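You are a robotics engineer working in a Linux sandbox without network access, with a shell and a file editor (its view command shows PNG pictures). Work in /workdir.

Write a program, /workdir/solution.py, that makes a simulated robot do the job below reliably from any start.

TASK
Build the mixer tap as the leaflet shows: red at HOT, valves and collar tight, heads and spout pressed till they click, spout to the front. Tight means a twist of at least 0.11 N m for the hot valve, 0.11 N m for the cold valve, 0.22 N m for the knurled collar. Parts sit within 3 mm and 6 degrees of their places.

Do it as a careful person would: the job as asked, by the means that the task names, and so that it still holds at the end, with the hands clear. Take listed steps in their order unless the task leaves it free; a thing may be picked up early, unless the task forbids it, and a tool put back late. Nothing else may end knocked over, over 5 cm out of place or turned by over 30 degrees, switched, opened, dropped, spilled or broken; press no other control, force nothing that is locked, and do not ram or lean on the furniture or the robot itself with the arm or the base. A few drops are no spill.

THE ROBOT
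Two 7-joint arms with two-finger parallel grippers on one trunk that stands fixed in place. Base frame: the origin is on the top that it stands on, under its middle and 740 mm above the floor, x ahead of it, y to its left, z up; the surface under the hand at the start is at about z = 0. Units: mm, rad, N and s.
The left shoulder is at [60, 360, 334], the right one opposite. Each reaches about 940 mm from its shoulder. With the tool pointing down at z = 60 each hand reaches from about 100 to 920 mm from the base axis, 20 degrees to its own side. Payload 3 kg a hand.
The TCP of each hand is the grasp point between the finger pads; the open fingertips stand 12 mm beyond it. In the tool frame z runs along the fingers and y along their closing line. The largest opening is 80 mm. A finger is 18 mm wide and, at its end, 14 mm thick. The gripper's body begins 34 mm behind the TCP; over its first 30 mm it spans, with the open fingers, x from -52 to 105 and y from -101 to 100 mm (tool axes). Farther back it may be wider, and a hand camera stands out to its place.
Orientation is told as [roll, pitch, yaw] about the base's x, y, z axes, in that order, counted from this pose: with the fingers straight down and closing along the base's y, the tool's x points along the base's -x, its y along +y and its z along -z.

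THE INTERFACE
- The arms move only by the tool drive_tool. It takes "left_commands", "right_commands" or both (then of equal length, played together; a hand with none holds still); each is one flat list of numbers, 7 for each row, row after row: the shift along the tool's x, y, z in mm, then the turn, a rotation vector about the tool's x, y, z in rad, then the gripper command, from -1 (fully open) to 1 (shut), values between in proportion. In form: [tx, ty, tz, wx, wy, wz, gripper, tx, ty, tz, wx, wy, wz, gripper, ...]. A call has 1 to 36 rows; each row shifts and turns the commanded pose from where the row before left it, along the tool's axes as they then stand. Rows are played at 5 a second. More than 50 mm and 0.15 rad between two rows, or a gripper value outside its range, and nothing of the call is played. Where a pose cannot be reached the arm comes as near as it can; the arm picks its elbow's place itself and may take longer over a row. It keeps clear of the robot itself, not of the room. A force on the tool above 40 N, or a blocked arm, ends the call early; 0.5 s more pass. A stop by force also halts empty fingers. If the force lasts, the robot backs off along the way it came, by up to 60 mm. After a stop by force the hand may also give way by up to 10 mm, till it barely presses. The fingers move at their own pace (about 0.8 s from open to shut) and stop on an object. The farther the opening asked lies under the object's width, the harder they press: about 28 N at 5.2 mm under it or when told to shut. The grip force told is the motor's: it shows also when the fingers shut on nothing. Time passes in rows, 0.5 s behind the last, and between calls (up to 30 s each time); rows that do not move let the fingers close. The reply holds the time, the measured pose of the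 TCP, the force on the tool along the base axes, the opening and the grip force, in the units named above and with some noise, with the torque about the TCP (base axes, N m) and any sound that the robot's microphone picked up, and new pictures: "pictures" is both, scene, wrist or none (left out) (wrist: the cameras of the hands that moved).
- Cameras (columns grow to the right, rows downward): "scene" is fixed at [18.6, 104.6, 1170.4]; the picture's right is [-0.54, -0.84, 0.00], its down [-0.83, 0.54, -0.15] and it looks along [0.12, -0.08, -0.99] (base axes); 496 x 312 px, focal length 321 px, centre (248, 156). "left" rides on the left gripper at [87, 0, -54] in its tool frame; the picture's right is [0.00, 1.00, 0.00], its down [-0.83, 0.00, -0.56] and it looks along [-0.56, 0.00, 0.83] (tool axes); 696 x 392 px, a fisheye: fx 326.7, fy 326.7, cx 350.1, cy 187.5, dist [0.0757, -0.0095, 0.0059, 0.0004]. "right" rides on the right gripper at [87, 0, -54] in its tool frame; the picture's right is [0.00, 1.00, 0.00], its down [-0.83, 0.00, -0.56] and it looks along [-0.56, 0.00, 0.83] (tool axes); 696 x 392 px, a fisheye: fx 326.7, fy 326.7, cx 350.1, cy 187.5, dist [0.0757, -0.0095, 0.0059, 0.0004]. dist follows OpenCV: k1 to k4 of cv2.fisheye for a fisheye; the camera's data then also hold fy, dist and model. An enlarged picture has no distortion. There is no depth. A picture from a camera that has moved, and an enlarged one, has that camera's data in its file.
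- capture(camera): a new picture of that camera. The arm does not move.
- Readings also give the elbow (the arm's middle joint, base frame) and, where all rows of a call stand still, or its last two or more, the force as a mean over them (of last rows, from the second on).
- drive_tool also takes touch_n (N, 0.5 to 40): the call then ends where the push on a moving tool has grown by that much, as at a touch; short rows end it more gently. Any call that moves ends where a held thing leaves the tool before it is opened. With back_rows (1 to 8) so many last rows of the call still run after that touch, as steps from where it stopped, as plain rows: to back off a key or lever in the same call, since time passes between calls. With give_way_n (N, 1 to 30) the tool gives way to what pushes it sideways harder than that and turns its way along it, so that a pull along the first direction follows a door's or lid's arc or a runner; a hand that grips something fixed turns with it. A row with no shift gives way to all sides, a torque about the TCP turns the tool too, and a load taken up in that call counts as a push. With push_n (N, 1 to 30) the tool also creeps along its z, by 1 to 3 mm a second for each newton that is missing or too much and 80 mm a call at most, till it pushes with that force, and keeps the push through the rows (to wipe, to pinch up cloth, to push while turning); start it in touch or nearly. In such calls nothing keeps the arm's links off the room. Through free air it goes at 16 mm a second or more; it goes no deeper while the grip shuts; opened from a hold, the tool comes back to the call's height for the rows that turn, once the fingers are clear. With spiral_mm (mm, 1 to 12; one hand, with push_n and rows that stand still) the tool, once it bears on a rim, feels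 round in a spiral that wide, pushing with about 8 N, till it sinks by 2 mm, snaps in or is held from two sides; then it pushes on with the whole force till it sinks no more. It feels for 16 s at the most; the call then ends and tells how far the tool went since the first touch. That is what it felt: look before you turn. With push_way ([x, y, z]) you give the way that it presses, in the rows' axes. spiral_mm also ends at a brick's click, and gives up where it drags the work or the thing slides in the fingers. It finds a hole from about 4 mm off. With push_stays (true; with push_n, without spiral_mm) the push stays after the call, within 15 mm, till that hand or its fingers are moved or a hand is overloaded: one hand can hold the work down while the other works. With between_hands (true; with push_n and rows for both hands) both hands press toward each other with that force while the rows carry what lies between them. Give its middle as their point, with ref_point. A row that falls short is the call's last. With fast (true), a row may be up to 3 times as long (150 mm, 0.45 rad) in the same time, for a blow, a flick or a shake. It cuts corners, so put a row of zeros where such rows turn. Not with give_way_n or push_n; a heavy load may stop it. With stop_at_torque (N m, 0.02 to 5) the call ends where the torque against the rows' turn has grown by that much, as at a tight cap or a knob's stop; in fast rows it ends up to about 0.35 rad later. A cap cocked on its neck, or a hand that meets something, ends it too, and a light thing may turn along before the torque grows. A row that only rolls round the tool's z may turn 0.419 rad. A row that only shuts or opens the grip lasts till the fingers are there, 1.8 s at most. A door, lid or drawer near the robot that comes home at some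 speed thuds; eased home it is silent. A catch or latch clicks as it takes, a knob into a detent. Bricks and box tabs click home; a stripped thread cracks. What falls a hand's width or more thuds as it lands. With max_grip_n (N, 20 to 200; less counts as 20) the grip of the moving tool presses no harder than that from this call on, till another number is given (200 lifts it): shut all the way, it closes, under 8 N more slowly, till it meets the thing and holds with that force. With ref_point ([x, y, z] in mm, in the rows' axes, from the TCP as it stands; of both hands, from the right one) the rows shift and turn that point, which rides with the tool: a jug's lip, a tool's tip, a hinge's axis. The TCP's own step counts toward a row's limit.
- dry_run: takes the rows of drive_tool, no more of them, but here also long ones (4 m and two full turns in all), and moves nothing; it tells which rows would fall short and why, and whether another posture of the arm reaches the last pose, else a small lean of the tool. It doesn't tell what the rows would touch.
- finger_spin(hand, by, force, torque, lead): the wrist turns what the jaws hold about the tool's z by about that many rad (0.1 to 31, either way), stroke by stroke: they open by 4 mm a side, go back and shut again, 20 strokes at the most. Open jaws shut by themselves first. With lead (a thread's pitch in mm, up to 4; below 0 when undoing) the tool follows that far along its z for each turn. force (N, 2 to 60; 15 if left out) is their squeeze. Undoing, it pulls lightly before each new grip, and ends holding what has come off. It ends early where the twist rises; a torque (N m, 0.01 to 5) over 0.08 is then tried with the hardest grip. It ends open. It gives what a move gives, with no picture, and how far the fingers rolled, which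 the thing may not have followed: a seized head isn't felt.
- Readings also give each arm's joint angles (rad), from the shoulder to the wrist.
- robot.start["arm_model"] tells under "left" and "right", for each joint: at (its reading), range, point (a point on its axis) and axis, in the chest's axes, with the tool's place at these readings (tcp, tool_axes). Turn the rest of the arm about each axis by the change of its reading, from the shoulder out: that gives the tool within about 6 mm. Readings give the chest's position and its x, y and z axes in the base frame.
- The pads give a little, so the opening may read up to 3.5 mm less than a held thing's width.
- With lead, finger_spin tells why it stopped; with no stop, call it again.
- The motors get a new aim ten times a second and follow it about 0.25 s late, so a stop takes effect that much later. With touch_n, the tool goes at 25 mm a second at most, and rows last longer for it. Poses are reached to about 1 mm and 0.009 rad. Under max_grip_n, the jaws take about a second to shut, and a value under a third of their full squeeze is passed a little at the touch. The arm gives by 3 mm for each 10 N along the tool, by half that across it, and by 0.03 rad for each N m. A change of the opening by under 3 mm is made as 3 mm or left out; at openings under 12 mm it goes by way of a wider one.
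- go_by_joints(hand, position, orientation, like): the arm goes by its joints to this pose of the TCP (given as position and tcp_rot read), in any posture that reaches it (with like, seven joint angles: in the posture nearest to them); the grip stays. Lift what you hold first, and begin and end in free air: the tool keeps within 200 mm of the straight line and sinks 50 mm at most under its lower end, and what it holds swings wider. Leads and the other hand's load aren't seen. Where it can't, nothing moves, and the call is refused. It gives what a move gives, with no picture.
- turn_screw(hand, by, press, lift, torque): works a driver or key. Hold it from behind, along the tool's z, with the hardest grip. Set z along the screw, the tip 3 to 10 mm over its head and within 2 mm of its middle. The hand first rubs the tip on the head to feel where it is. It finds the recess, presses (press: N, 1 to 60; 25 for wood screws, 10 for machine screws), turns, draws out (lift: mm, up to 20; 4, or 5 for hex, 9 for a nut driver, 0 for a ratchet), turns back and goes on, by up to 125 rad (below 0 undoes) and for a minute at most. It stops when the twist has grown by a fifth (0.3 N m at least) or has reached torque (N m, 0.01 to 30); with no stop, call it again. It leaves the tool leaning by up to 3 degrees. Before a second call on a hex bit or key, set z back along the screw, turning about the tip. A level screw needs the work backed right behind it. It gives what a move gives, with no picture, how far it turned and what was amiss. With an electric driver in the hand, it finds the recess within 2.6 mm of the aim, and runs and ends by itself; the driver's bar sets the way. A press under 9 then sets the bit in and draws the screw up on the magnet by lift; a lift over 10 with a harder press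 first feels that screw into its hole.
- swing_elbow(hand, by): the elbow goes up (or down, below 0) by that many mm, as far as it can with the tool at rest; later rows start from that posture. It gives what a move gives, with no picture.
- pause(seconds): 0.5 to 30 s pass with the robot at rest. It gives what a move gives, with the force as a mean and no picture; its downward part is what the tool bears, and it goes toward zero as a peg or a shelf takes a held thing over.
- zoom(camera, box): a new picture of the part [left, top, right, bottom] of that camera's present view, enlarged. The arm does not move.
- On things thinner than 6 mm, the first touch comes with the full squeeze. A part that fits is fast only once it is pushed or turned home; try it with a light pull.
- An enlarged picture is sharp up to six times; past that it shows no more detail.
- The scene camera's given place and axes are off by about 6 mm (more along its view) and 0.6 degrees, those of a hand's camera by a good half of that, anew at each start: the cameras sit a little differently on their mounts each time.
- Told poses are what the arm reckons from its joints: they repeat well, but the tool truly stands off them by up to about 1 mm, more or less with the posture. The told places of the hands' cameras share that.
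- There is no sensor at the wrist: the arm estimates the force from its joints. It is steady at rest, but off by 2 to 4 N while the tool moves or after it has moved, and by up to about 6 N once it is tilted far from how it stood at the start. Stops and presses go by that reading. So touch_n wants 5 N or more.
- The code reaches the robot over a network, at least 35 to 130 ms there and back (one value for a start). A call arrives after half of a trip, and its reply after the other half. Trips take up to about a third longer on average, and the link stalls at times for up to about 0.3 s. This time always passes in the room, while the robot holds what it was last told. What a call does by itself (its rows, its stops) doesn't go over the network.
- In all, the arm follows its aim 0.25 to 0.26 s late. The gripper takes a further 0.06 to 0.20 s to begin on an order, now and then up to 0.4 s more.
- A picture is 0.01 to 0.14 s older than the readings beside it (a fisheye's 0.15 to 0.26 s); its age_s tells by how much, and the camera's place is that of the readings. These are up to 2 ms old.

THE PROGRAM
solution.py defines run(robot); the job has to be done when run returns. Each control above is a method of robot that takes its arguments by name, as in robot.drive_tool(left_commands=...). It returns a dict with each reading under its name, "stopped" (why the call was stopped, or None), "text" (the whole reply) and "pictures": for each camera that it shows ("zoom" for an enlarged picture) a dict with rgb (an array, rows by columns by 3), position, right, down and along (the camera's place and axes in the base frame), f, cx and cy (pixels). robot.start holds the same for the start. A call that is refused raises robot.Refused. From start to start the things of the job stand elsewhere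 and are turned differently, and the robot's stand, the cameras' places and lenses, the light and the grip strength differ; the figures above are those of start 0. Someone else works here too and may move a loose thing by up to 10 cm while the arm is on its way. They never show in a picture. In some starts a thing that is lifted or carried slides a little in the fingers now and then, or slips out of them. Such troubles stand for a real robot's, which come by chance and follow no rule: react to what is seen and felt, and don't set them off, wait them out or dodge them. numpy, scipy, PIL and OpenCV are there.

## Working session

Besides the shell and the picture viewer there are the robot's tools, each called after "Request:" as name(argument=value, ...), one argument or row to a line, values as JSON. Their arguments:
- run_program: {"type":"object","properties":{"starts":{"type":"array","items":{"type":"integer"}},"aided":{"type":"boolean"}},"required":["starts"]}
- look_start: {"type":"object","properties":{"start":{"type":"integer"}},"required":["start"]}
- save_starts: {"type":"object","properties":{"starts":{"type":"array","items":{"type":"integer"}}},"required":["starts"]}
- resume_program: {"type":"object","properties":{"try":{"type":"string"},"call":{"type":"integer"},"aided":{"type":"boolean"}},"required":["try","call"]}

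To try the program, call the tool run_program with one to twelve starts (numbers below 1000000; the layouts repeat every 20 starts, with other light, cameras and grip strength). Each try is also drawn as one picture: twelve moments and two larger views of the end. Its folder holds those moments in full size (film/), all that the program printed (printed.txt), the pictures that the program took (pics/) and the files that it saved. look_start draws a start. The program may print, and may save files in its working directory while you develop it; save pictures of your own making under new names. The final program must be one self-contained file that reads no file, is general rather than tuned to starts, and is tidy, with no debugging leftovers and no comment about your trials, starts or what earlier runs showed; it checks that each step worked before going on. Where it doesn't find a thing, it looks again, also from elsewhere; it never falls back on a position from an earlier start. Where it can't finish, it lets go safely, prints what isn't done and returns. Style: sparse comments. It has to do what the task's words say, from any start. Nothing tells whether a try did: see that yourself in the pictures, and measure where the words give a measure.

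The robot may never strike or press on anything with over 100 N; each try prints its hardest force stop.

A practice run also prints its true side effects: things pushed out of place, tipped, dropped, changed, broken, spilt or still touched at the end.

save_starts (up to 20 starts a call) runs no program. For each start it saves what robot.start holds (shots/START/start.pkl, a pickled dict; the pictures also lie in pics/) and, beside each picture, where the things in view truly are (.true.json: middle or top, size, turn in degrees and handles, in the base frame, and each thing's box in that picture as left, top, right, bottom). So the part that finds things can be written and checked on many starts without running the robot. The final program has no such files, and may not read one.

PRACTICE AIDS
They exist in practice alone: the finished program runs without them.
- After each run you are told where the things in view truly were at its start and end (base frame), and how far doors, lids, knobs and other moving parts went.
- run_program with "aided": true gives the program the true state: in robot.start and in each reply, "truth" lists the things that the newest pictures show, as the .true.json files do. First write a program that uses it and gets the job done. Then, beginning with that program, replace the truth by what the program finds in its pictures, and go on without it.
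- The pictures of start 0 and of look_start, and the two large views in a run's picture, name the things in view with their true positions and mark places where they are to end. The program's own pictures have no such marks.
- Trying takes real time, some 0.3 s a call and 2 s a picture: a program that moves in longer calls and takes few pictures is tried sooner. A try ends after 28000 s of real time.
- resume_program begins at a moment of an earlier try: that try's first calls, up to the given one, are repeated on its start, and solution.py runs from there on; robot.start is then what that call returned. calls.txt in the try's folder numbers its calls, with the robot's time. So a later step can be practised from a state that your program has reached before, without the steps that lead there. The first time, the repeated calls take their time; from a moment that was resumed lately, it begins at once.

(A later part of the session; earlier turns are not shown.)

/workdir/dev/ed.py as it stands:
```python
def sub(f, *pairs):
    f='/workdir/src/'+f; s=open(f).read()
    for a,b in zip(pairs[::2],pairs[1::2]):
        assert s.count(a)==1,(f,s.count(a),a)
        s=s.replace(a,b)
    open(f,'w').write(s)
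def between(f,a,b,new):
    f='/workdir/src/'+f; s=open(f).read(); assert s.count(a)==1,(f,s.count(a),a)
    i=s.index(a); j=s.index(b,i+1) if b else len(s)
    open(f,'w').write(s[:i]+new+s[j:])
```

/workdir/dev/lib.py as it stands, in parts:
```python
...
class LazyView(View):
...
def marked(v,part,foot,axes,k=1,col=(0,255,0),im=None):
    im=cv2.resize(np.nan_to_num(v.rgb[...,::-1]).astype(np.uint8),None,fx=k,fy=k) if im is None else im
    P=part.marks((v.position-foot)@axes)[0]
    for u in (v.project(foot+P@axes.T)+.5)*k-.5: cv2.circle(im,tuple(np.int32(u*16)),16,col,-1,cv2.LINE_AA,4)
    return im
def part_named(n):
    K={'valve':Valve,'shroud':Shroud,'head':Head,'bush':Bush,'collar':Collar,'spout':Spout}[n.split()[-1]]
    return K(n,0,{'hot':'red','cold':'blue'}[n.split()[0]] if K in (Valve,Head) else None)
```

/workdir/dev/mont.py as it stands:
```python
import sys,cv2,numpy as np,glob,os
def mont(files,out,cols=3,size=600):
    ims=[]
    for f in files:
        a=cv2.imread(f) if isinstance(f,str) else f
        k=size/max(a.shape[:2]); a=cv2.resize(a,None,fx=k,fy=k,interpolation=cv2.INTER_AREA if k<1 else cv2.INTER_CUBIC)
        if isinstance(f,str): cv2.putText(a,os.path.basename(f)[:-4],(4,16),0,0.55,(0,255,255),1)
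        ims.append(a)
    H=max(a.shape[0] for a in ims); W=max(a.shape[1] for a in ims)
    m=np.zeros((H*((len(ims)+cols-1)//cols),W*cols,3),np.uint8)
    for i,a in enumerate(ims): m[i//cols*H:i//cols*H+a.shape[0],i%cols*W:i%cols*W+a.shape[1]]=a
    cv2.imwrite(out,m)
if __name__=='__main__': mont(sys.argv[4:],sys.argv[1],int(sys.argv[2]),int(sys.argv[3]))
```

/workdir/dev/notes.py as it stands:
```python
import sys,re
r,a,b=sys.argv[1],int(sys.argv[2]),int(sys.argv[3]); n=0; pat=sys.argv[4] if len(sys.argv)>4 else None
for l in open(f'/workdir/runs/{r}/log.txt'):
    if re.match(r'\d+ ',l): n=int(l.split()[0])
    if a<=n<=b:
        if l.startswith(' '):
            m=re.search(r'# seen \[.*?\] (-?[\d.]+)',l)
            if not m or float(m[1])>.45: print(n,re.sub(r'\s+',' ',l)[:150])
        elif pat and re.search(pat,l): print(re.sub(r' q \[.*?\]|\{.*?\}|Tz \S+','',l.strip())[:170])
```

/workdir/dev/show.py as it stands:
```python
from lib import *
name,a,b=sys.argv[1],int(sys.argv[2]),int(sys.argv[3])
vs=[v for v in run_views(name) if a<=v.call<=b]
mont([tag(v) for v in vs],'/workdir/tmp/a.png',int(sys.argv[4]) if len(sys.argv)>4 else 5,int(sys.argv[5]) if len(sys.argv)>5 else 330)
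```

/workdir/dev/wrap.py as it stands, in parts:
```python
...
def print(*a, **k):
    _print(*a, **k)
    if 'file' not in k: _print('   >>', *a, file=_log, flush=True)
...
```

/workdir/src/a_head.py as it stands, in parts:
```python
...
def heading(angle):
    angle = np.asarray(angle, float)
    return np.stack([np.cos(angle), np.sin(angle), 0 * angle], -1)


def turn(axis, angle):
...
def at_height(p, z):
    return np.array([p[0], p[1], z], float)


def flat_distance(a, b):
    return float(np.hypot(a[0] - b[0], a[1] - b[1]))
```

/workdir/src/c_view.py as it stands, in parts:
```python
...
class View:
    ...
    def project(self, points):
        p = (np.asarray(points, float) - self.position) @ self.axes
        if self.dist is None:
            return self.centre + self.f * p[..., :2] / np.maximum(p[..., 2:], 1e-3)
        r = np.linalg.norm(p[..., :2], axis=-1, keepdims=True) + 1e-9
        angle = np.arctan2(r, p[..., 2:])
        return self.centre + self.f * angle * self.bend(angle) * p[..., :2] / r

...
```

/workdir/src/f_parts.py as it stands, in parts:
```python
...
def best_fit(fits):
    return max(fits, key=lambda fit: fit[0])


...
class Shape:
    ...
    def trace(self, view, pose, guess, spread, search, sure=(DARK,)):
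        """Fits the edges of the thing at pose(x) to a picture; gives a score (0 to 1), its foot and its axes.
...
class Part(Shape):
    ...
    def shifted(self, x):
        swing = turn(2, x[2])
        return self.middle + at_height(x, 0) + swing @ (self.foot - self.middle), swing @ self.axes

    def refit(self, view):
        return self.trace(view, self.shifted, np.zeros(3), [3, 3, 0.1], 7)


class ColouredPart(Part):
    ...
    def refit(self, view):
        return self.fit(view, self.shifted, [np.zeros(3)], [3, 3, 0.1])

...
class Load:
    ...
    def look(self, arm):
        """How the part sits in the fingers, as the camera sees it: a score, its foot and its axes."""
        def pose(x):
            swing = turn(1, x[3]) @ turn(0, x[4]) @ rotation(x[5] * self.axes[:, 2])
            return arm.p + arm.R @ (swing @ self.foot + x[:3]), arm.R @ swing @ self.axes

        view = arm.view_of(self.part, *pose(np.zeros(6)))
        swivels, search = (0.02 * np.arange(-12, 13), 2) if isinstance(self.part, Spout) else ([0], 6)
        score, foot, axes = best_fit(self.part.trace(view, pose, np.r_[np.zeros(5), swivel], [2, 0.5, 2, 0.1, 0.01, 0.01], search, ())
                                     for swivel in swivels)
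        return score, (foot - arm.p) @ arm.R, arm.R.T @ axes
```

```bash
cd /workdir; python dev/notes.py 036_start0 788 812 | cut -c1-200 | uniq | head -20; python dev/show.py 036_start0 785 810 4 380; grep -h "# hold.*TRUE" runs/0{25,26,29,30,31,33,36}*/log.txt | python -c "
import sys,re,numpy as np
n=0;low=[]
for l in sys.stdin:
    g=re.findall(r'\[([^]]*)\]',l); s=float(l.split()[2]); off=np.array(g[2].split(),float); n+=1
    if 4<np.linalg.norm(off)<60: print(l.strip()[:130])
    elif s<.5: low.append(s)
print(n,len(low),sorted(low))" | cut -c1-700 | tail -40
```

```text
788  # look collar 0.05 [192.74 5.75 0. ] [-0.03 0.18 0. ] [0.99 0.11 0. ] [0. 0. 1.] 
788  # SETBACK the collar is not where it was 
800  # seen [ 4. 20. 15.] 0.62 [-12.48 14.69 21. ] [0.13 0.99 0. ] [] 
809  # ===== collar None 
809  # SETBACK no hand can get at the collar 
809  # ===== collar None 
809  # SETBACK no hand can get at the collar 
809  # ===== collar None 
809  # SETBACK no hand can get at the collar 
809  # ===== collar None 
809  # SETBACK no hand can get at the collar 
809  # ===== collar None 
809  # SETBACK no hand can get at the collar 
809  # ===== collar None 
809  # SETBACK no hand can get at the collar 
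809  # ===== collar None 
809  # SETBACK no hand can get at the collar 
809  # ===== collar None 
809  # SETBACK no hand can get at the collar 
809  >> Stopped: no hand can get at the collar. Not fitted: collar, spout. 
# hold 0.04 [-5.9   1.39 -3.99] [-0.35 -7.03 -0.04] TRUE off [-0.3 -0.3 17.9] tilt 0 vs 0
# hold 0.05 [-6.1   0.49 -2.86] [ 0.4  -3.05  0.01] TRUE off [ 0.6 -0.2 17.7] tilt 0 vs 0
# hold 0.59 [-0.15  0.02  0.14] [-0.05  0.14  0.01] TRUE off [-3.4 -0.3  2.2] tilt 0 vs 0
# hold 0.66 [-0.72 -0.21  2.38] [ 0.57  0.31 -0.09] TRUE off [-4.2 -0.   4.6] tilt 1 vs 0
# hold 0.61 [-1.85 -0.11  1.5 ] [ 0.27 -1.39 -0.02] TRUE off [-4.   0.3  4.4] tilt 2 vs 0
# hold 0.7 [-1.76  0.19  0.94] [-4.17  0.05  4.94] TRUE off [-7.5  1.5 -3.3] tilt 2 vs 2
# hold 0.65 [ 0.93 -0.15  3.02] [ 0.21  1.4  -0.04] TRUE off [-1.1 -0.1  4.9] tilt 2 vs 0
# hold 0.46 [5.12 0.96 5.52] [ 0.59  5.46 -0.16] TRUE off [ 0.   0.5 11.3] tilt 0 vs 0
# hold 0.74 [ 1.57 -0.11  2.15] [-3.63  0.56  4.39] TRUE off [-2.1  1.3 -5.2] tilt 3 vs 4
# hold 0.57 [-0.63  0.08  1.39] [-5.05  0.32  5.94] TRUE off [ 1.3 -2.1 -3.2] tilt 1 vs 0
# hold 0.72 [-1.57  0.12  3.56] [-0.05  0.09  0.08] TRUE off [-4.   0.8  4. ] tilt 0 vs 1
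# hold 0.08 [-6.92  1.71 -1.63] [-0.57 -3.8  -0.28] TRUE off [ 1.1  0.  11.9] tilt 0 vs 0
# hold 0.13 [-6.66  0.03 -1.89] [ 1.49 -2.7  -0.24] TRUE off [ 0.7  0.1 11.4] tilt 0 vs 0
# hold 0.66 [-0.32  0.5   0.33] [-1.74 -0.39  0.03] TRUE off [ 3.6  0.5 -1.7] tilt 2 vs 0
# hold 0.52 [ 2.23  1.74 -4.23] [-0.41  2.35  0.04] TRUE off [ 4.7  1.9 -1.7] tilt 98 vs 90
# hold 0.76 [ 1.47 -0.22 -0.7 ] [0.25 0.3  0.  ] TRUE off [ 4.5 -0.5 -2. ] tilt 1 vs 0
# hold 0.09 [-4.01 -0.46 -0.3 ] [ 0.49 -2.26  0.15] TRUE off [ 0.2  0.2 14.5] tilt 0 vs 0
# hold 0.34 [-5.56  1.95  0.65] [-1.28 -3.36 -0.17] TRUE off [-0.4 -0.1 15.1] tilt 0 vs 0
# hold 0.35 [-4.35  0.63 -1.14] [ 1.71 -2.99 -0.03] TRUE off [-0.2  0.2 14.2] tilt 1 vs 0
# hold 0.47 [-0.03 -0.52  1.98] [0.03 0.52 0.13] TRUE off [ 2.2 -3.9 -0.5] tilt 0 vs 0
# hold 0.01 [-1.82 -5.9   3.33] [ 0.52  9.54 -0.04] TRUE off [  0.5 -11.6   4.8] tilt 92 vs 90
411 15 [0.0, 0.0, 0.0, 0.0, 0.0, 0.0, 0.01, 0.01, 0.06, 0.08, 0.38, 0.4, 0.47, 0.48, 0.48]
```

View /workdir/tmp/a.png

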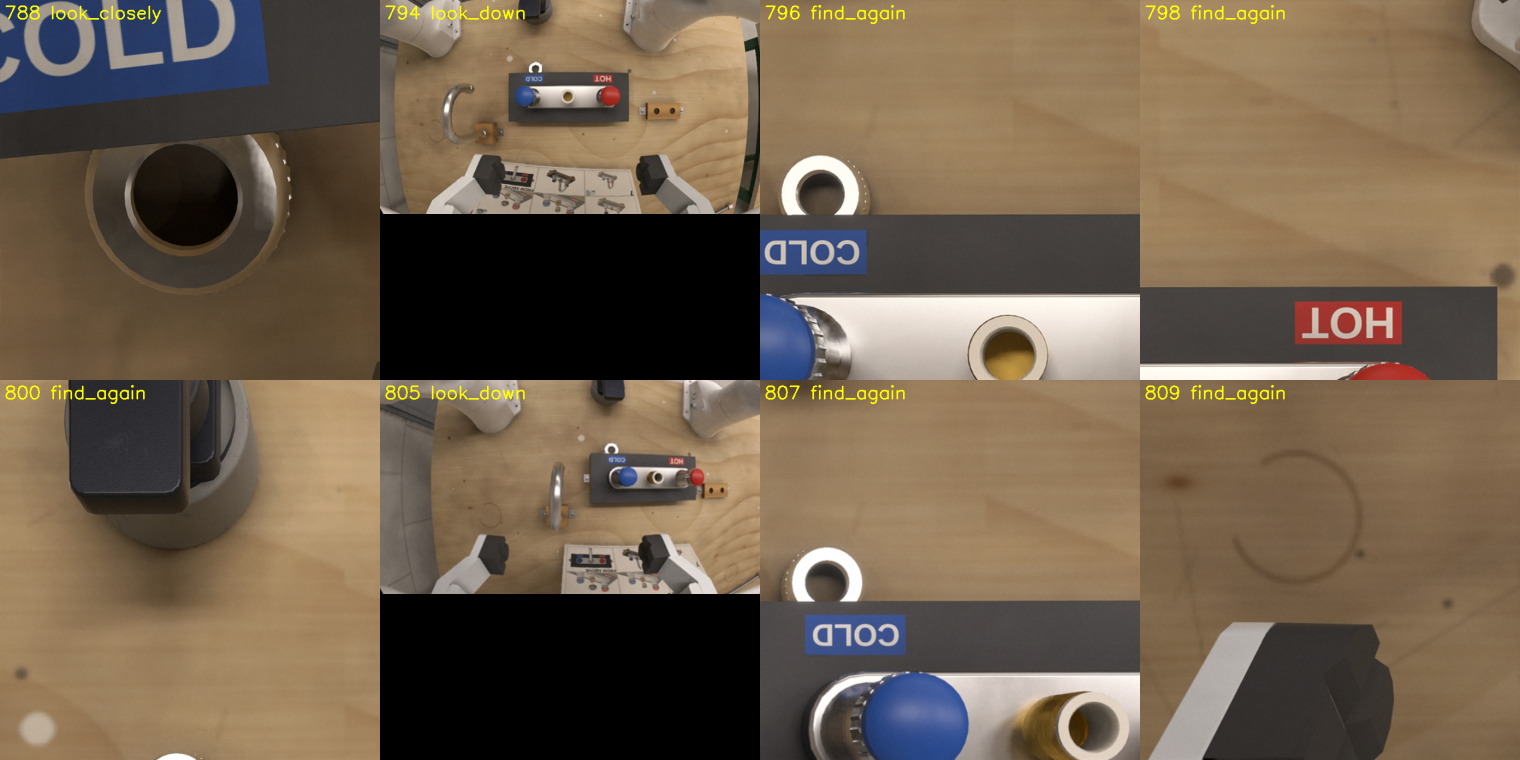

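```bash
cd /workdir/dev; cat t_hold.py | cut -c1-240; echo; cat t_look.py | cut -c1-240; echo; cat holds.py | cut -c1-200; ls -la ../data | grep -v " s[0-9]*.pkl"
```

```text
from holds import *
ims=[]; E=[]; S=[]
for run,v,L,c,t in holds(sys.argv[1],sys.argv[2:]):
    s,f,a=L.look(A(v)); h=L.part.height/2; e=f+a[:,2]*h-c; S.append(s)
    tilt=np.degrees(np.arccos(np.clip((v.tool_R@a)[2,2],-1,1)))
    if s>.35: E.append([*e,tilt-t['tilt']])
    if s<.55 or np.linalg.norm(e)>1.8 or abs(tilt-t['tilt'])>4 or np.linalg.norm(L.foot+L.axes[:,2]*h-c)>4:
        print(run,v.call,round(float(s),2),'fit err',e.round(1),'nominal err',(L.foot+L.axes[:,2]*h-c).round(1),'tilt',round(tilt),t['tilt'])
        ims.append(marked(v,L.part,v.tool_p+v.tool_R@f,v.tool_R@a))
print(sys.argv[1],len(S),'median',np.median(S).round(2),'err',np.mean(E,0),np.std(E,0))
if ims: mont(ims[:12],'/workdir/tmp/a.png',6,280)

from lib import *
ims=[]; word=sys.argv[1]; res=[]
for d in sorted(sum((glob.glob(f'/workdir/runs/{a}*/views.pkl') for a in sys.argv[2:]),[])):
    run=d.split('/')[-2]; L=open(d.replace('views.pkl','log.txt')).read().split('\n')
    looks=[l.split() for l in L if '# look ' in l]; vs=[v for v in run_views(run) if 'look_closely' in v.who]
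    for l,v in zip(looks,vs):
        name=' '.join(w for w in l[2:4] if w.isalpha())
        if word not in name: continue
        nums=np.array(' '.join(l[2+len(name.split()):]).replace('[',' ').replace(']',' ').split(),float)
        part=part_named(name); part.foot=nums[1:4]-nums[4:7]
        if len(nums)>=13: x,z=unit(nums[7:10]),unit(nums[10:13]); part.axes=np.stack([x,np.cross(z,x),z],1)
        s,f,a=part.refit(v); c=f+a[:,2]*part.height/2
        T=v.truth; T=T['things'] if isinstance(T,dict) else T or []
        T=[t for t in T if t['name'].split()[-1]==name.split()[-1]]; e=min(((np.array(t['centre'])-c)[:2] for t in T),key=np.linalg.norm,default=np.zeros(2))
        res.append((round(float(s),2),run,v.call,name,nums[0],e.round(1),v,part,f,a))
res.sort(key=lambda r:r[0])
for r in res[:12]: print(*r[:6]); ims.append(marked(*r[6:]))
print(len(res),'worst off',sorted([(round(float(np.linalg.norm(r[5])),1),r[1],r[2]) for r in res])[-4:])
mont(ims,'/workdir/tmp/a.png',6,270)
if os.environ.get('FALSE'):
    rng=np.random.default_rng(0); bad=[]
    for r in res:
        v,part,f,a=r[6:]
        for k in range(60//len(res)+1):
            part.foot=f+rng.uniform(8,45)*heading(rng.uniform(0,7)); part.axes=a; s,f2,a2=part.refit(v)
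            if np.linalg.norm(f2-f)>3: bad.append(s)
    print('false',word,len(bad),np.sort(bad)[-6:])

from lib import *
def holds(word,runs):
    out=[]
    for d in sorted(sum((glob.glob(f'/workdir/runs/{a}*/views.pkl') for a in runs),[])):
        run=d.split('/')[-2]
        for v in run_views(run):
            if 'look' in v.who and v.load and word in v.load[0] and v.truth:
                part=part_named(v.load[0]); L=Load.__new__(Load); L.part=part; _,L.foot,L.axes=v.load
                c=v.tool_p+v.tool_R@(L.foot+L.axes[:,2]*part.height/2)
                T=v.truth; T=T['things'] if isinstance(T,dict) else T
                t=min((t for t in T if t['name'].split()[-1]==part.name.split()[-1]),key=lambda t:np.linalg.norm(t['centre']-c),default=None)
                if t: out.append((run,v,L,(t['centre']-v.tool_p)@v.tool_R,t))
    return out
class A:
    def __init__(s,v): s.p,s.R,s.v,s.opening=v.tool_p,v.tool_R,v,v.opening
    def view_of(s,*a): return s.v
total 597564
drwxr-xr-x  2 agent agent     4096 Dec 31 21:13 .
drwxr-xr-x 10 agent agent     4096 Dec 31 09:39 ..
-rw-r--r--  1 agent agent  3292714 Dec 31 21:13 spout_holds.pkl
```

```bash
cd /workdir/dev; python - <<'E'
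from ed import *
sub('f_parts.py','''        swivels, search = (0.02 * np.arange(-12, 13), 2) if isinstance(self.part, Spout) else ([0], 6)
        score, foot, axes = best_fit(self.part.trace(view, pose, np.r_[np.zeros(5), swivel], [2, 0.5, 2, 0.1, 0.01, 0.01], search, ())
                                     for swivel in swivels)
''','''        swivels, search = (0.02 * np.arange(-12, 13), 2) if isinstance(self.part, Spout) else ([0], 5)
        fits = []
        for slide, swivel in product((0, 7, 14, 21), swivels):
            guess = np.r_[-slide * arm.R[2], 0, 0, swivel]
            score, foot, axes = self.part.trace(view, pose, guess, [2, 0.5, 2, 0.1, 0.01, 0.01], search, ())
            fits.append((score - 0.07 * (slide > 0), foot, axes))
        score, foot, axes = best_fit(fits)
''',"swing = turn(2, x[2])\n","swing = turn(2, x[2] * self.lies)\n")
E
(for w in head bush; do python t_hold.py $w 025 026 029 030 031 033 036; done > ../tmp/o1 2>&1 &); for w in collar shroud valve; do python t_hold.py $w 025 026 029 030 031 033 036; done > ../tmp/o2 2>&1; cat ../tmp/o1 ../tmp/o2 | tr -s ' ' | cut -c1-130 | head -70
```

```text
031_start13 611 0.76 fit err [-1.2 0.3 1.4] nominal err [-1.4 0.2 1.4] tilt 1 0
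031_start9 780 0.64 fit err [-1.5 0. -1.6] nominal err [ -1.1 -0. -11.9] tilt 2 0
031_start9 785 0.72 fit err [-1. -0. -0.1] nominal err [ -0.7 -0.1 -11.4] tilt 0 0
033_start2 736 0.62 fit err [-1.6 0.1 1. ] nominal err [-0.2 -0.1 -0.1] tilt 1 0
036_start0 578 0.62 fit err [-0.4 -0.2 0.3] nominal err [ -0.2 -0.2 -14.5] tilt 0 0
036_start0 591 0.59 fit err [-0.2 0. -0.2] nominal err [ 0.4 0.1 -15.1] tilt 1 0
036_start0 604 0.59 fit err [ 1.8 0.3 -2.3] nominal err [ 0.2 -0.2 -14.2] tilt 1 1
036_start16 492 0.6 fit err [ 2. 0.1 -2.6] nominal err [ 0.7 -0. -0.1] tilt 1 0
036_start17 463 0.8 fit err [-1.3 -0.1 1.6] nominal err [-0.5 -0.1 0.9] tilt 2 0
head 90 median 0.72 err [-0.21 0.08 -0.2 0.48] [0.61 0.42 0.68 0.42]
025_start0 587 0.5 fit err [-1.8 -0.1 2.6] nominal err [1.1 0.4 0.7] tilt 2 6
bush 36 median 0.82 err [-0.26 -0.1 -0.02 0.13] [0.44 0.39 0.58 0.69]
collar 25 median 0.82 err [-0.12 -0.03 0.16 0.31] [0.43 0.46 0.43 0.34]
031_start11 457 0.92 fit err [ 0.1 -0.6 -0.5] nominal err [ -0. -0.5 -11.3] tilt 0 0
031_start11 487 0.69 fit err [ 0.4 2.4 -1.1] nominal err [ 0.6 -0.6 -0.1] tilt 6 0
031_start11 508 0.97 fit err [ 1.7 -0.3 -0.4] nominal err [ 1.2 -0.4 0.2] tilt 0 0
031_start11 548 0.97 fit err [ 1.7 -0.5 -1. ] nominal err [ 1.3 -0.5 -0.8] tilt 0 0
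031_start13 495 0.9 fit err [ 1.1 -0.3 -1.5] nominal err [ 0.2 -0.2 -0.1] tilt 1 0
031_start13 557 0.94 fit err [ 1.5 -0.8 -0.9] nominal err [ 0.4 -0.7 0. ] tilt 0 0
031_start9 648 0.87 fit err [ 0.9 -0.6 -0. ] nominal err [ 4. -0.8 -4. ] tilt 1 0
033_start2 628 1.0 fit err [2. 0. 0.4] nominal err [1.8 0.1 0.2] tilt 0 0
033_start7 433 0.76 fit err [-5. 0.7 1.6] nominal err [-1.4 0.4 0.5] tilt 1 0
033_start7 438 0.75 fit err [-2.9 0.5 1.2] nominal err [-4.5 0.5 2. ] tilt 1 1
036_start0 503 0.96 fit err [ 2.2 1.1 -0.3] nominal err [0.9 1. 0.7] tilt 0 0
shroud 103 median 0.97 err [ 0.64 0.03 -0.19 0.47] [0.82 0.54 0.53 0.64]
025_start10 296 0.79 fit err [ 0.7 -0.1 -0.2] nominal err [ 1.4 0.1 -1.4] tilt 1 5
025_start11 129 0.61 fit err [ 3. 0.2 -2.1] nominal err [ 0.3 0.3 -17.9] tilt 3 0
025_start11 140 0.65 fit err [ 3. 0.2 -2.7] nominal err [ -0.6 0.2 -17.7] tilt 3 0
025_start2 291 0.7 fit err [-0.9 0.3 1.7] nominal err [-0.4 0.2 -0.4] tilt 93 90
025_start2 297 0.74 fit err [-1.1 0.8 2.1] nominal err [ 0.4 0.5 -0.2] tilt 0 5
025_start3 125 0.57 fit err [ 1.3 0.3 -0.5] nominal err [ 3.4 0.3 -2.2] tilt 1 0
025_start3 136 0.68 fit err [ 1.3 0. -0.6] nominal err [ 4.2 0. -4.6] tilt 1 1
025_start3 149 0.62 fit err [ 0.7 -0.3 -0.8] nominal err [ 4. -0.3 -4.4] tilt 2 2
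025_start9 103 0.71 fit err [-0.4 -0. -0.2] nominal err [ 1.1 0.1 -4.9] tilt 1 2
025_start9 245 0.67 fit err [-0. 0.7 0.1] nominal err [ 1.7 0.9 -2.4] tilt 0 5
031_start11 317 0.62 fit err [0.8 0.7 1.9] nominal err [0.8 0.7 0.6] tilt 93 90
031_start13 158 0.54 fit err [ 0.8 -0.1 -1.1] nominal err [-1. -0.1 -0.2] tilt 1 0
031_start13 161 0.56 fit err [ 1.3 -0.7 -1.3] nominal err [-0.6 -0.7 -0.3] tilt 1 0
031_start13 293 0.63 fit err [-1.8 -0.3 1.2] nominal err [ 0.5 -0.5 -0.9] tilt 90 90
031_start13 339 0.74 fit err [ 0.4 1.7 -1.4] nominal err [-0.6 1. -0.5] tilt 89 90
031_start5 394 0.68 fit err [-1.1 0.1 1.8] nominal err [-0.1 0. -0.1] tilt 3 0
031_start8 237 0.79 fit err [ 1.1 0.2 -0.3] nominal err [-0.3 0.2 -0. ] tilt 4 0
033_start12 162 0.67 fit err [-3.7 -0.5 1.9] nominal err [-3.6 -0.5 1.7] tilt 1 2
033_start19 323 0.73 fit err [-1.3 -0.1 1.7] nominal err [-0.3 -0.3 -0.5] tilt 93 90
033_start19 327 0.7 fit err [-0.8 0.8 1.7] nominal err [ 0.3 0.5 -0.6] tilt 3 0
033_start2 327 0.73 fit err [-1.4 0.2 2.5] nominal err [ 0.4 -0.1 0.2] tilt 2 1
033_start3 111 0.61 fit err [ 1.9 0.2 -0.3] nominal err [0.4 0.1 0.5] tilt 1 0
033_start3 246 0.51 fit err [-2.1 -0.1 -1.5] nominal err [-4.7 -1.9 1.7] tilt 92 98
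036_start0 334 0.82 fit err [-1.5 -0.8 1.1] nominal err [-0.7 -0.7 -0.1] tilt 2 1
036_start19 322 0.51 fit err [-1.9 0.4 1. ] nominal err [-0.2 0.5 -0.7] tilt 91 90
036_start19 361 0.64 fit err [-1.3 0.9 1. ] nominal err [ 0. 0.6 -1.3] tilt 3 0
036_start8 292 0.0 fit err [ 3.4 6.8 -6.2] nominal err [-0.5 11.6 -4.8] tilt 92 92
036_start8 331 0.65 fit err [-1.4 -0.1 1.3] nominal err [ 0.4 -0.1 -0.6] tilt 1 0
valve 133 median 0.73 err [-0.12 0.05 0.23 1.37] [0.9 0.47 0.83 1.93]
```

```bash
cd /workdir/dev; cat > t_look.py <<'E'
from lib import *
if not os.path.exists('../data/looks.pkl') or 'c' in sys.argv:
    out=[]
    for f in sorted(glob.glob('../runs/*/views.pkl')):
        for d in pickle.load(open(f,'rb')):
            if 'look_closely' in d.get('who',[]) and d.get('truth') and d['size'][0]==d['size'][1] and f>'../runs/025':
                v=LazyView(dict(d)); T=v.truth; T=T['things'] if isinstance(T,dict) else T
                t=min(T,key=lambda t:np.linalg.norm(v.project(np.array(t['centre'],float))-v.size/2))
                if t['tilt']<5 and np.linalg.norm(v.project(np.array(t['centre'],float))-v.size/2)<60: out.append(dict(d,truth=t,run=f.split('/')[2]))
    pickle.dump(out,open('../data/looks.pkl','wb'))
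rng=np.random.default_rng(0); ims=[]
for word in sys.argv[1].split(','):
    res=[];bad=[]
    for d in pickle.load(open('../data/looks.pkl','rb')):
        t=d['truth']
        if t['name'].split()[-1]!=word: continue
        v=LazyView(d); part=part_named(t['name']); f0=at_height(t['centre'],t['foot_top_z'][0]); part.foot=f0+2*heading(rng.uniform(0,7))
        both=lambda:(part.refit(v),part.trace(v,part.shifted,np.zeros(3),[3,3,.1],7,()))
        A=both(); res.append((A[0][0],A[1][0],flat_distance(A[0][1],f0),flat_distance(A[1][1],f0),v,part,A[0]))
        for k in range(3):
            part.foot=f0+rng.uniform(10,40)*heading(rng.uniform(0,7)); bad.append([s*(flat_distance(f,f0)>3) for s,f,a in both()])
    res.sort(key=lambda r:r[0]); print(word,len(res),'false',np.sort(bad,0)[-4:].T.ravel())
    for r in res[:6]: print('  ',np.array(r[:4]),r[4].run,r[4].call); ims.append(marked(r[4],r[5],*r[6][1:]))
mont(ims,'/workdir/tmp/a.png',6,250)
E
python t_look.py collar,bush,shroud
```

```text
collar 32 false [0.05 0.09 0.21 0.41 0.35 0.35 0.36 0.38]
   [0.03 0.54 0.26 0.38] 036_start0 788
   [0.29 0.52 0.34 0.35] 031_start11 710
   [0.29 0.53 0.72 0.6 ] 036_start19 683
   [0.34 0.5  0.34 0.66] 036_start17 581
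   [0.38 0.57 0.25 0.33] 031_start13 711
   [0.43 0.43 0.32 0.11] 025_start0 620
bush 28 false [0.04 0.04 0.06 0.08 0.28 0.31 0.32 0.34]
   [0.47 0.44 0.9  0.92] 031_start9 803
   [0.6  0.6  0.81 0.8 ] 036_start6 515
   [0.7  0.7  0.96 0.97] 025_start10 545
   [0.71 0.71 0.68 0.69] 025_start12 452
   [0.72 0.72 0.52 0.53] 025_start12 459
   [0.72 0.7  0.73 0.73] 025_start12 471
shroud 77 false [0.01 0.02 0.02 0.02 0.47 0.47 0.49 0.51]
   [0.6  0.62 1.31 1.32] 033_start7 425
   [0.63 0.62 0.85 0.85] 025_start12 327
   [0.65 0.88 0.84 0.84] 036_start6 370
   [0.68 0.93 0.69 0.69] 025_start10 452
   [0.68 0.68 0.67 0.65] 031_start1 410
   [0.69 0.72 0.51 0.52] 031_start9 688
```

View /workdir/tmp/a.png

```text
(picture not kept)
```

```bash
cd /workdir/dev; sed -i 's/^rng=np.random.default_rng(0); ims=\[\]/rng=np.random.default_rng(0); ims=[]; exec(os.environ.get("X",""))/' t_look.py; for r in "(19,11.1,1,ROUND),(20.1,12.3,0,ROUND)" "(19,11.3,1,ROUND),(20.1,12.3,0,ROUND)" "(19,11.5,1,ROUND),(20.1,12.5,0,ROUND)" "(19,11.3,1,ROUND)"; do echo $r; X="Collar.rings=($r,(20.3,19.1,-1,ROUND))" python t_look.py collar | head -5; done
```

```text
(19,11.1,1,ROUND),(20.1,12.3,0,ROUND)
collar 32 false [0.05 0.05 0.09 0.19 0.32 0.33 0.34 0.4 ]
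   [0.5  0.55 1.3  1.3 ] 036_start17 611
   [0.51 0.51 1.37 1.38] 036_start17 595
   [0.53 0.54 1.32 1.33] 036_start17 615
   [0.53 0.56 1.34 1.34] 036_start17 591
(19,11.3,1,ROUND),(20.1,12.3,0,ROUND)
collar 32 false [0.08 0.09 0.1  0.25 0.29 0.31 0.32 0.38]
   [0.44 0.46 1.42 1.44] 036_start17 591
   [0.45 0.47 0.62 0.6 ] 036_start17 581
   [0.46 0.46 1.48 1.35] 036_start17 615
   [0.47 0.46 1.52 1.53] 036_start17 599
(19,11.5,1,ROUND),(20.1,12.5,0,ROUND)
collar 32 false [0.08 0.1  0.14 0.23 0.33 0.33 0.38 0.39]
   [0.38 0.39 1.06 1.08] 036_start19 683
   [0.42 0.42 0.49 0.46] 025_start0 620
   [0.42 0.42 0.33 0.08] 031_start11 710
   [0.42 0.45 1.81 1.83] 036_start17 607
(19,11.3,1,ROUND)
collar 32 false [0.06 0.08 0.13 0.28 0.32 0.33 0.35 0.41]
   [0.43 0.43 0.26 0.25] 025_start0 620
   [0.45 0.45 0.84 0.8 ] 036_start17 581
   [0.45 0.47 1.5  1.55] 036_start17 615
   [0.46 0.43 1.57 1.55] 036_start17 619
```

```bash
cd /workdir && wc -l src/* && cat src/h_bench.py
```

```text
   49 src/a_head.py
  121 src/b_kin.py
  183 src/c_view.py
  154 src/d_arm.py
  211 src/e_plan.py
  449 src/f_parts.py
  162 src/g_survey.py
  192 src/h_bench.py
  248 src/i_handling.py
  177 src/j_job.py
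 1946 total


# ---------------------------------------------------------------- knowing the bench

OUTLOOKS = [[(x, side * y, z) for side in (1, -1) for y in ys] for x, ys, z in (
    (290, (110, 330, 540), 520), (210, (10, 190, 520), 480), (380, (30, 230, 450), 480))]
FAR_OUTLOOKS = [(500, y, 520) for y in (-500, -300, 0, 300, 500)]
HOT, MIDDLE, COLD = 90, 0, -90
SEATS = {HOT: Seat(101, 14.25), MIDDLE: Seat(111, 16), COLD: Seat(101, 14.25)}
Sighting = namedtuple('Sighting', 'score kind foot axes')


class Bench:
    """Where the tap, its holders and the loose parts are."""

    def __init__(self, room, parts):
        self.room, self.loose = room, list(parts)
        self.spout = next(part for part in parts if isinstance(part, Spout))
        self.centre = self.axes = self.block = self.bare = None
        self.first_views = {}

    def seat(self, along):
        return self.centre + self.axes[:, 1] * along

    def note(self, part, foot, axes):
        part.foot, part.axes = foot, axes
        part.ground = 0. if part is self.spout else self.ground_under(part.middle)
        self.room.solids[part.name] = part.solids()

    def ground_under(self, point):
        tops = [box.half[2] for box in self.room.solids.get('deck', [])[:2] if box.distance(at_height(point, 0)) < 0]
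        return max([top for top in tops if top < point[2]], default=0.)

    def look_down(self, eye):
        arm = self.room.arms['left' if eye[1] > 0 else 'right']
        stance = self.room.stance([arm], grips_at(np.add(eye, [40., 0, -90]), 0, 0.6, 80), 0 * UP)
        if stance is None:
            return arm, None
        self.room.take_up(stance)
        arm.set_opening(80)
        view = without_hand(arm.picture())
        self.first_views.setdefault(tuple(eye), view)
        return arm, view

    @staticmethod
    def matched(parts, sightings, least):
        """The best sighting of each part that has one."""
        found = {}
        for sighting in sorted(sightings, key=lambda s: -s.score):
            takers = [part for part in parts if part.kind == sighting.kind and part not in found]
            if takers and sighting.score > least and all(flat_distance(sighting.foot, s.foot) > 18 for s in found.values()):
                found[takers[0]] = sighting
        return found

    def inspect(self, arm, view, parts, sightings):
        """Adds to the sightings what enlarged pictures of the view's likely spots show."""
        known = [part.middle for part in self.loose if part not in parts and part.foot is not None]
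        for colour, point in likely_spots(view):
            sure = self.matched(parts, sightings, 0.72)
            kinds = {part.kind: part for part in parts if part.colour == colour and part not in sure}
            if kinds and all(flat_distance(point, spot) > 18 for spot in known + [s.foot for s in sure.values()]):
                close = arm.close_up(point, 50)
                score, foot, axes, kind = best_fit((*part.identify(close, close.project(point)), kind) for kind, part in kinds.items())
                if score > 0.5:
                    sightings.append(Sighting(score - flat_distance(foot, view.position) / 2000, kind, foot, axes))

    def search(self, parts, rounds):
        """Looks for parts from one round of outlooks after another; yields the views so far and what is still missing."""
        views, sightings = [], []
        for outlooks in rounds:
            for eye in outlooks:
                arm, view = self.look_down(eye)
                if view is not None:
                    views.append(view)
                    self.inspect(arm, view, parts, sightings)
            found = self.matched(parts, sightings, 0)
            for part, sighting in found.items():
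                self.note(part, sighting.foot, sighting.axes)
            yield views, [part for part in parts if part not in found]

    def find_spout(self, views):
        """The spout leans toward its outlet in the block."""
        outlet = find_outlet(views, self.block + 3 * UP)
        self.note(self.spout, self.block + 3 * UP - 1.5 * heading(outlet), turn(2, outlet) @ turn(1, 0.04))

    def find_spout_again(self, eyes):
        views = [required(self.look_down(eye)[1], 'no view of the bench') for eye in eyes]
        score, foot, axes = find_fallen(self.spout, views, [self.first_views[eye] for eye in eyes])
        note('fallen', score, foot, axes[2])
        if score < 0.62 or axes[2, 2] > 0.9:
            return self.find_spout(views)
        self.note(self.spout, foot, axes)
        over = at_height(foot + axes @ self.spout.line().mean(0), 330)
        views = [self.look_down(over + [-30, y, 0])[1] for y in (-130, 0, 130)]
        if any(views):
            share, foot, axes = self.spout.fit_views(list(filter(None, views)), SPOUT_PLAY)
            note('closer', share, foot, axes[2])
        flat = abs(axes[2, 1]) > 0.993 and foot[2] < 25
        return self.note(self.spout, *(self.spout.settled(foot, axes) if flat else (foot, axes)))

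    def recognise(self, part, view, point):
        """How well an enlarged picture of a point shows the part, in any pose: a score, its foot and its axes."""
        pixel = view.project(point)
        ground = next(z for z in (PLATE_TOP, DECK_TOP, 0.) if self.ground_under(view.on_level(pixel, z + 12)) == z)
        trials = {other.kind: copy(other) for other in self.loose if other is not self.spout}
        for trial in trials.values():
            trial.ground = ground
        own = trials.pop(part.kind)
        score, own.foot, own.axes = own.locate(view, view.on_level(pixel, ground + 15))
        if score < 0.5 or self.room.thing_gap(np.array([[*own.middle, 7.]])) < 0:
            return 0., own.foot, own.axes
        rivals = [trial.locate(view, view.on_level(pixel, ground + 15)) for trial in trials.values()]
        note('seen', point, score, own.foot, own.axes[:, 2], [round(float(r[0]), 2) for r in rivals])
        return score * all(rival[0] < score or rival[2][2, 2] < 0.8 for rival in rivals), own.foot, own.axes

    def find_again(self, part):
        """Looks for a part that fell or was moved, first near to where it was last known."""
        last = self.centre if part.foot is None else part.foot
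        eyes = sorted(sum(OUTLOOKS, FAR_OUTLOOKS), key=lambda eye: flat_distance(eye, last) + 300 * (eye not in OUTLOOKS[0]))
        if part is self.spout:
            return self.find_spout_again([eye for eye in eyes if eye in OUTLOOKS[0]][:3])
        best = 0., None, None
        for count, eye in enumerate(eyes):
            arm, view = self.look_down(eye)
            spots = [] if view is None else new_spots(view, self.first_views[eye]) + [
                point for colour, point in likely_spots(view) if colour == part.colour and count > 1]
            spots = [spot for spot in spots if not self.room.hidden_share(view.position[None], spot[None], ['deck']).any()]
            for spot in sorted(spots, key=lambda spot: flat_distance(spot, last))[:10]:
                if best[0] < 0.72:
                    best = best_fit([best, self.recognise(part, arm.close_up(spot, 50), spot)])
            if best[0] > max(0.72 - 0.1 * count, 0.55):
                return self.note(part, *best[1:])
        raise Lost(f'the {part.name} was not found')

    def find_fittings(self, views):
        score, centre, angle = find_tap(views)
        if score < 0.55:
            return False
        clear = GRID[..., 0] < centre[0] + 220
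        rack = find_holder(views, (25, 57.5), RACK_TOP, clear)
        block = find_holder(views, (30, 30), BLOCK_TOP, clear & (np.linalg.norm(GRID - rack[1], axis=-1) > 90))
        leaflet = find_leaflet(views, centre)
        if min(rack[0], block[0], leaflet[0]) < 0.35:
            return False
        self.set_fittings((centre, angle), rack[1:], block[1:], leaflet[1:])
        self.bare = blur(abs(agreed(views, greyness, 0, 1)), 15) < 0.2
        self.find_spout(views)
        return True

    def set_fittings(self, tap, rack, block, leaflet):
        def box(place, half_x, half_y, top):
            return Solid(place[0], [half_x, half_y, top], turn(2, place[1]))

        self.centre, self.axes, self.block = tap[0], turn(2, tap[1]), block[0]
        self.room.set_walls(self.centre)
        self.room.solids.pop('unseen', None)
        slope = turn(2, leaflet[1]) @ turn(1, -1.07)
        self.room.solids.update(
            deck=[box(tap, 66, 161, DECK_TOP), box(tap, 30, 120, PLATE_TOP), box(tap, 11, 179, 3)],
            seats=[Solid(self.seat(along), [radius, top], barrel=True) for along, radius, top in
                   ((HOT, 15, 102), (MIDDLE, 17, 112), (COLD, 15, 102))],
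            rack=[box(rack, 26, 59, RACK_TOP), box(rack, 11, 77, 3)],
            block=[box(block, 31, 31, BLOCK_TOP), box(block, 11, 49, 3)],
            leaflet=[Solid(leaflet[0] + slope @ [152, 0, -30], [158, 222, 36], slope)])

    def measure_seat(self, along):
        """A seat's axis, from close above it."""
        seat, spot, tools = SEATS[along], self.seat(along), turn(2, ROUND[::2]) @ TOOL_DOWN @ turn(1, 0.45)
        for away in (150, 175, 200):
            grips = grips_at(spot + (seat.top + away) * UP - tools @ MOUNT, ROUND[::2], 0.45, 80)
            stance = required(self.room.stance(self.room.arms.values(), grips, 0 * UP), 'no hand gets over the tap')
            self.room.take_up(stance)
            view = stance.arm.close_up(spot + seat.top * UP, 30)
            score, found, _ = seat.trace(view, lambda x: (x, np.eye(3)), spot, [4, 4, 3], 8, (LIGHT,))
            note('seat', score, found, found - spot)
            if score > 0.55:
                return at_height(found, 0)
            self.room.failed.append(stance)
        raise Setback('a seat of the tap was not found')

    def measure_seats(self):
        hot, middle, cold = map(self.measure_seat, SEATS)
        if abs(flat_distance(hot, cold) - (HOT - COLD)) > 4 or flat_distance(middle, (hot + cold) / 2) > 3:
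            raise Setback("the tap's seats were not made out")
        self.centre, self.axes = (hot + middle + cold) / 3, turn(2, np.arctan2(cold[0] - hot[0], hot[1] - cold[1]))

    def survey(self):
        for views, missing in self.search([part for part in self.loose if part is not self.spout], OUTLOOKS):
            if (self.centre is not None or self.find_fittings(views)) and not missing:
                break
        if self.centre is None:
            raise Setback('the tap and its holders were not found')
```

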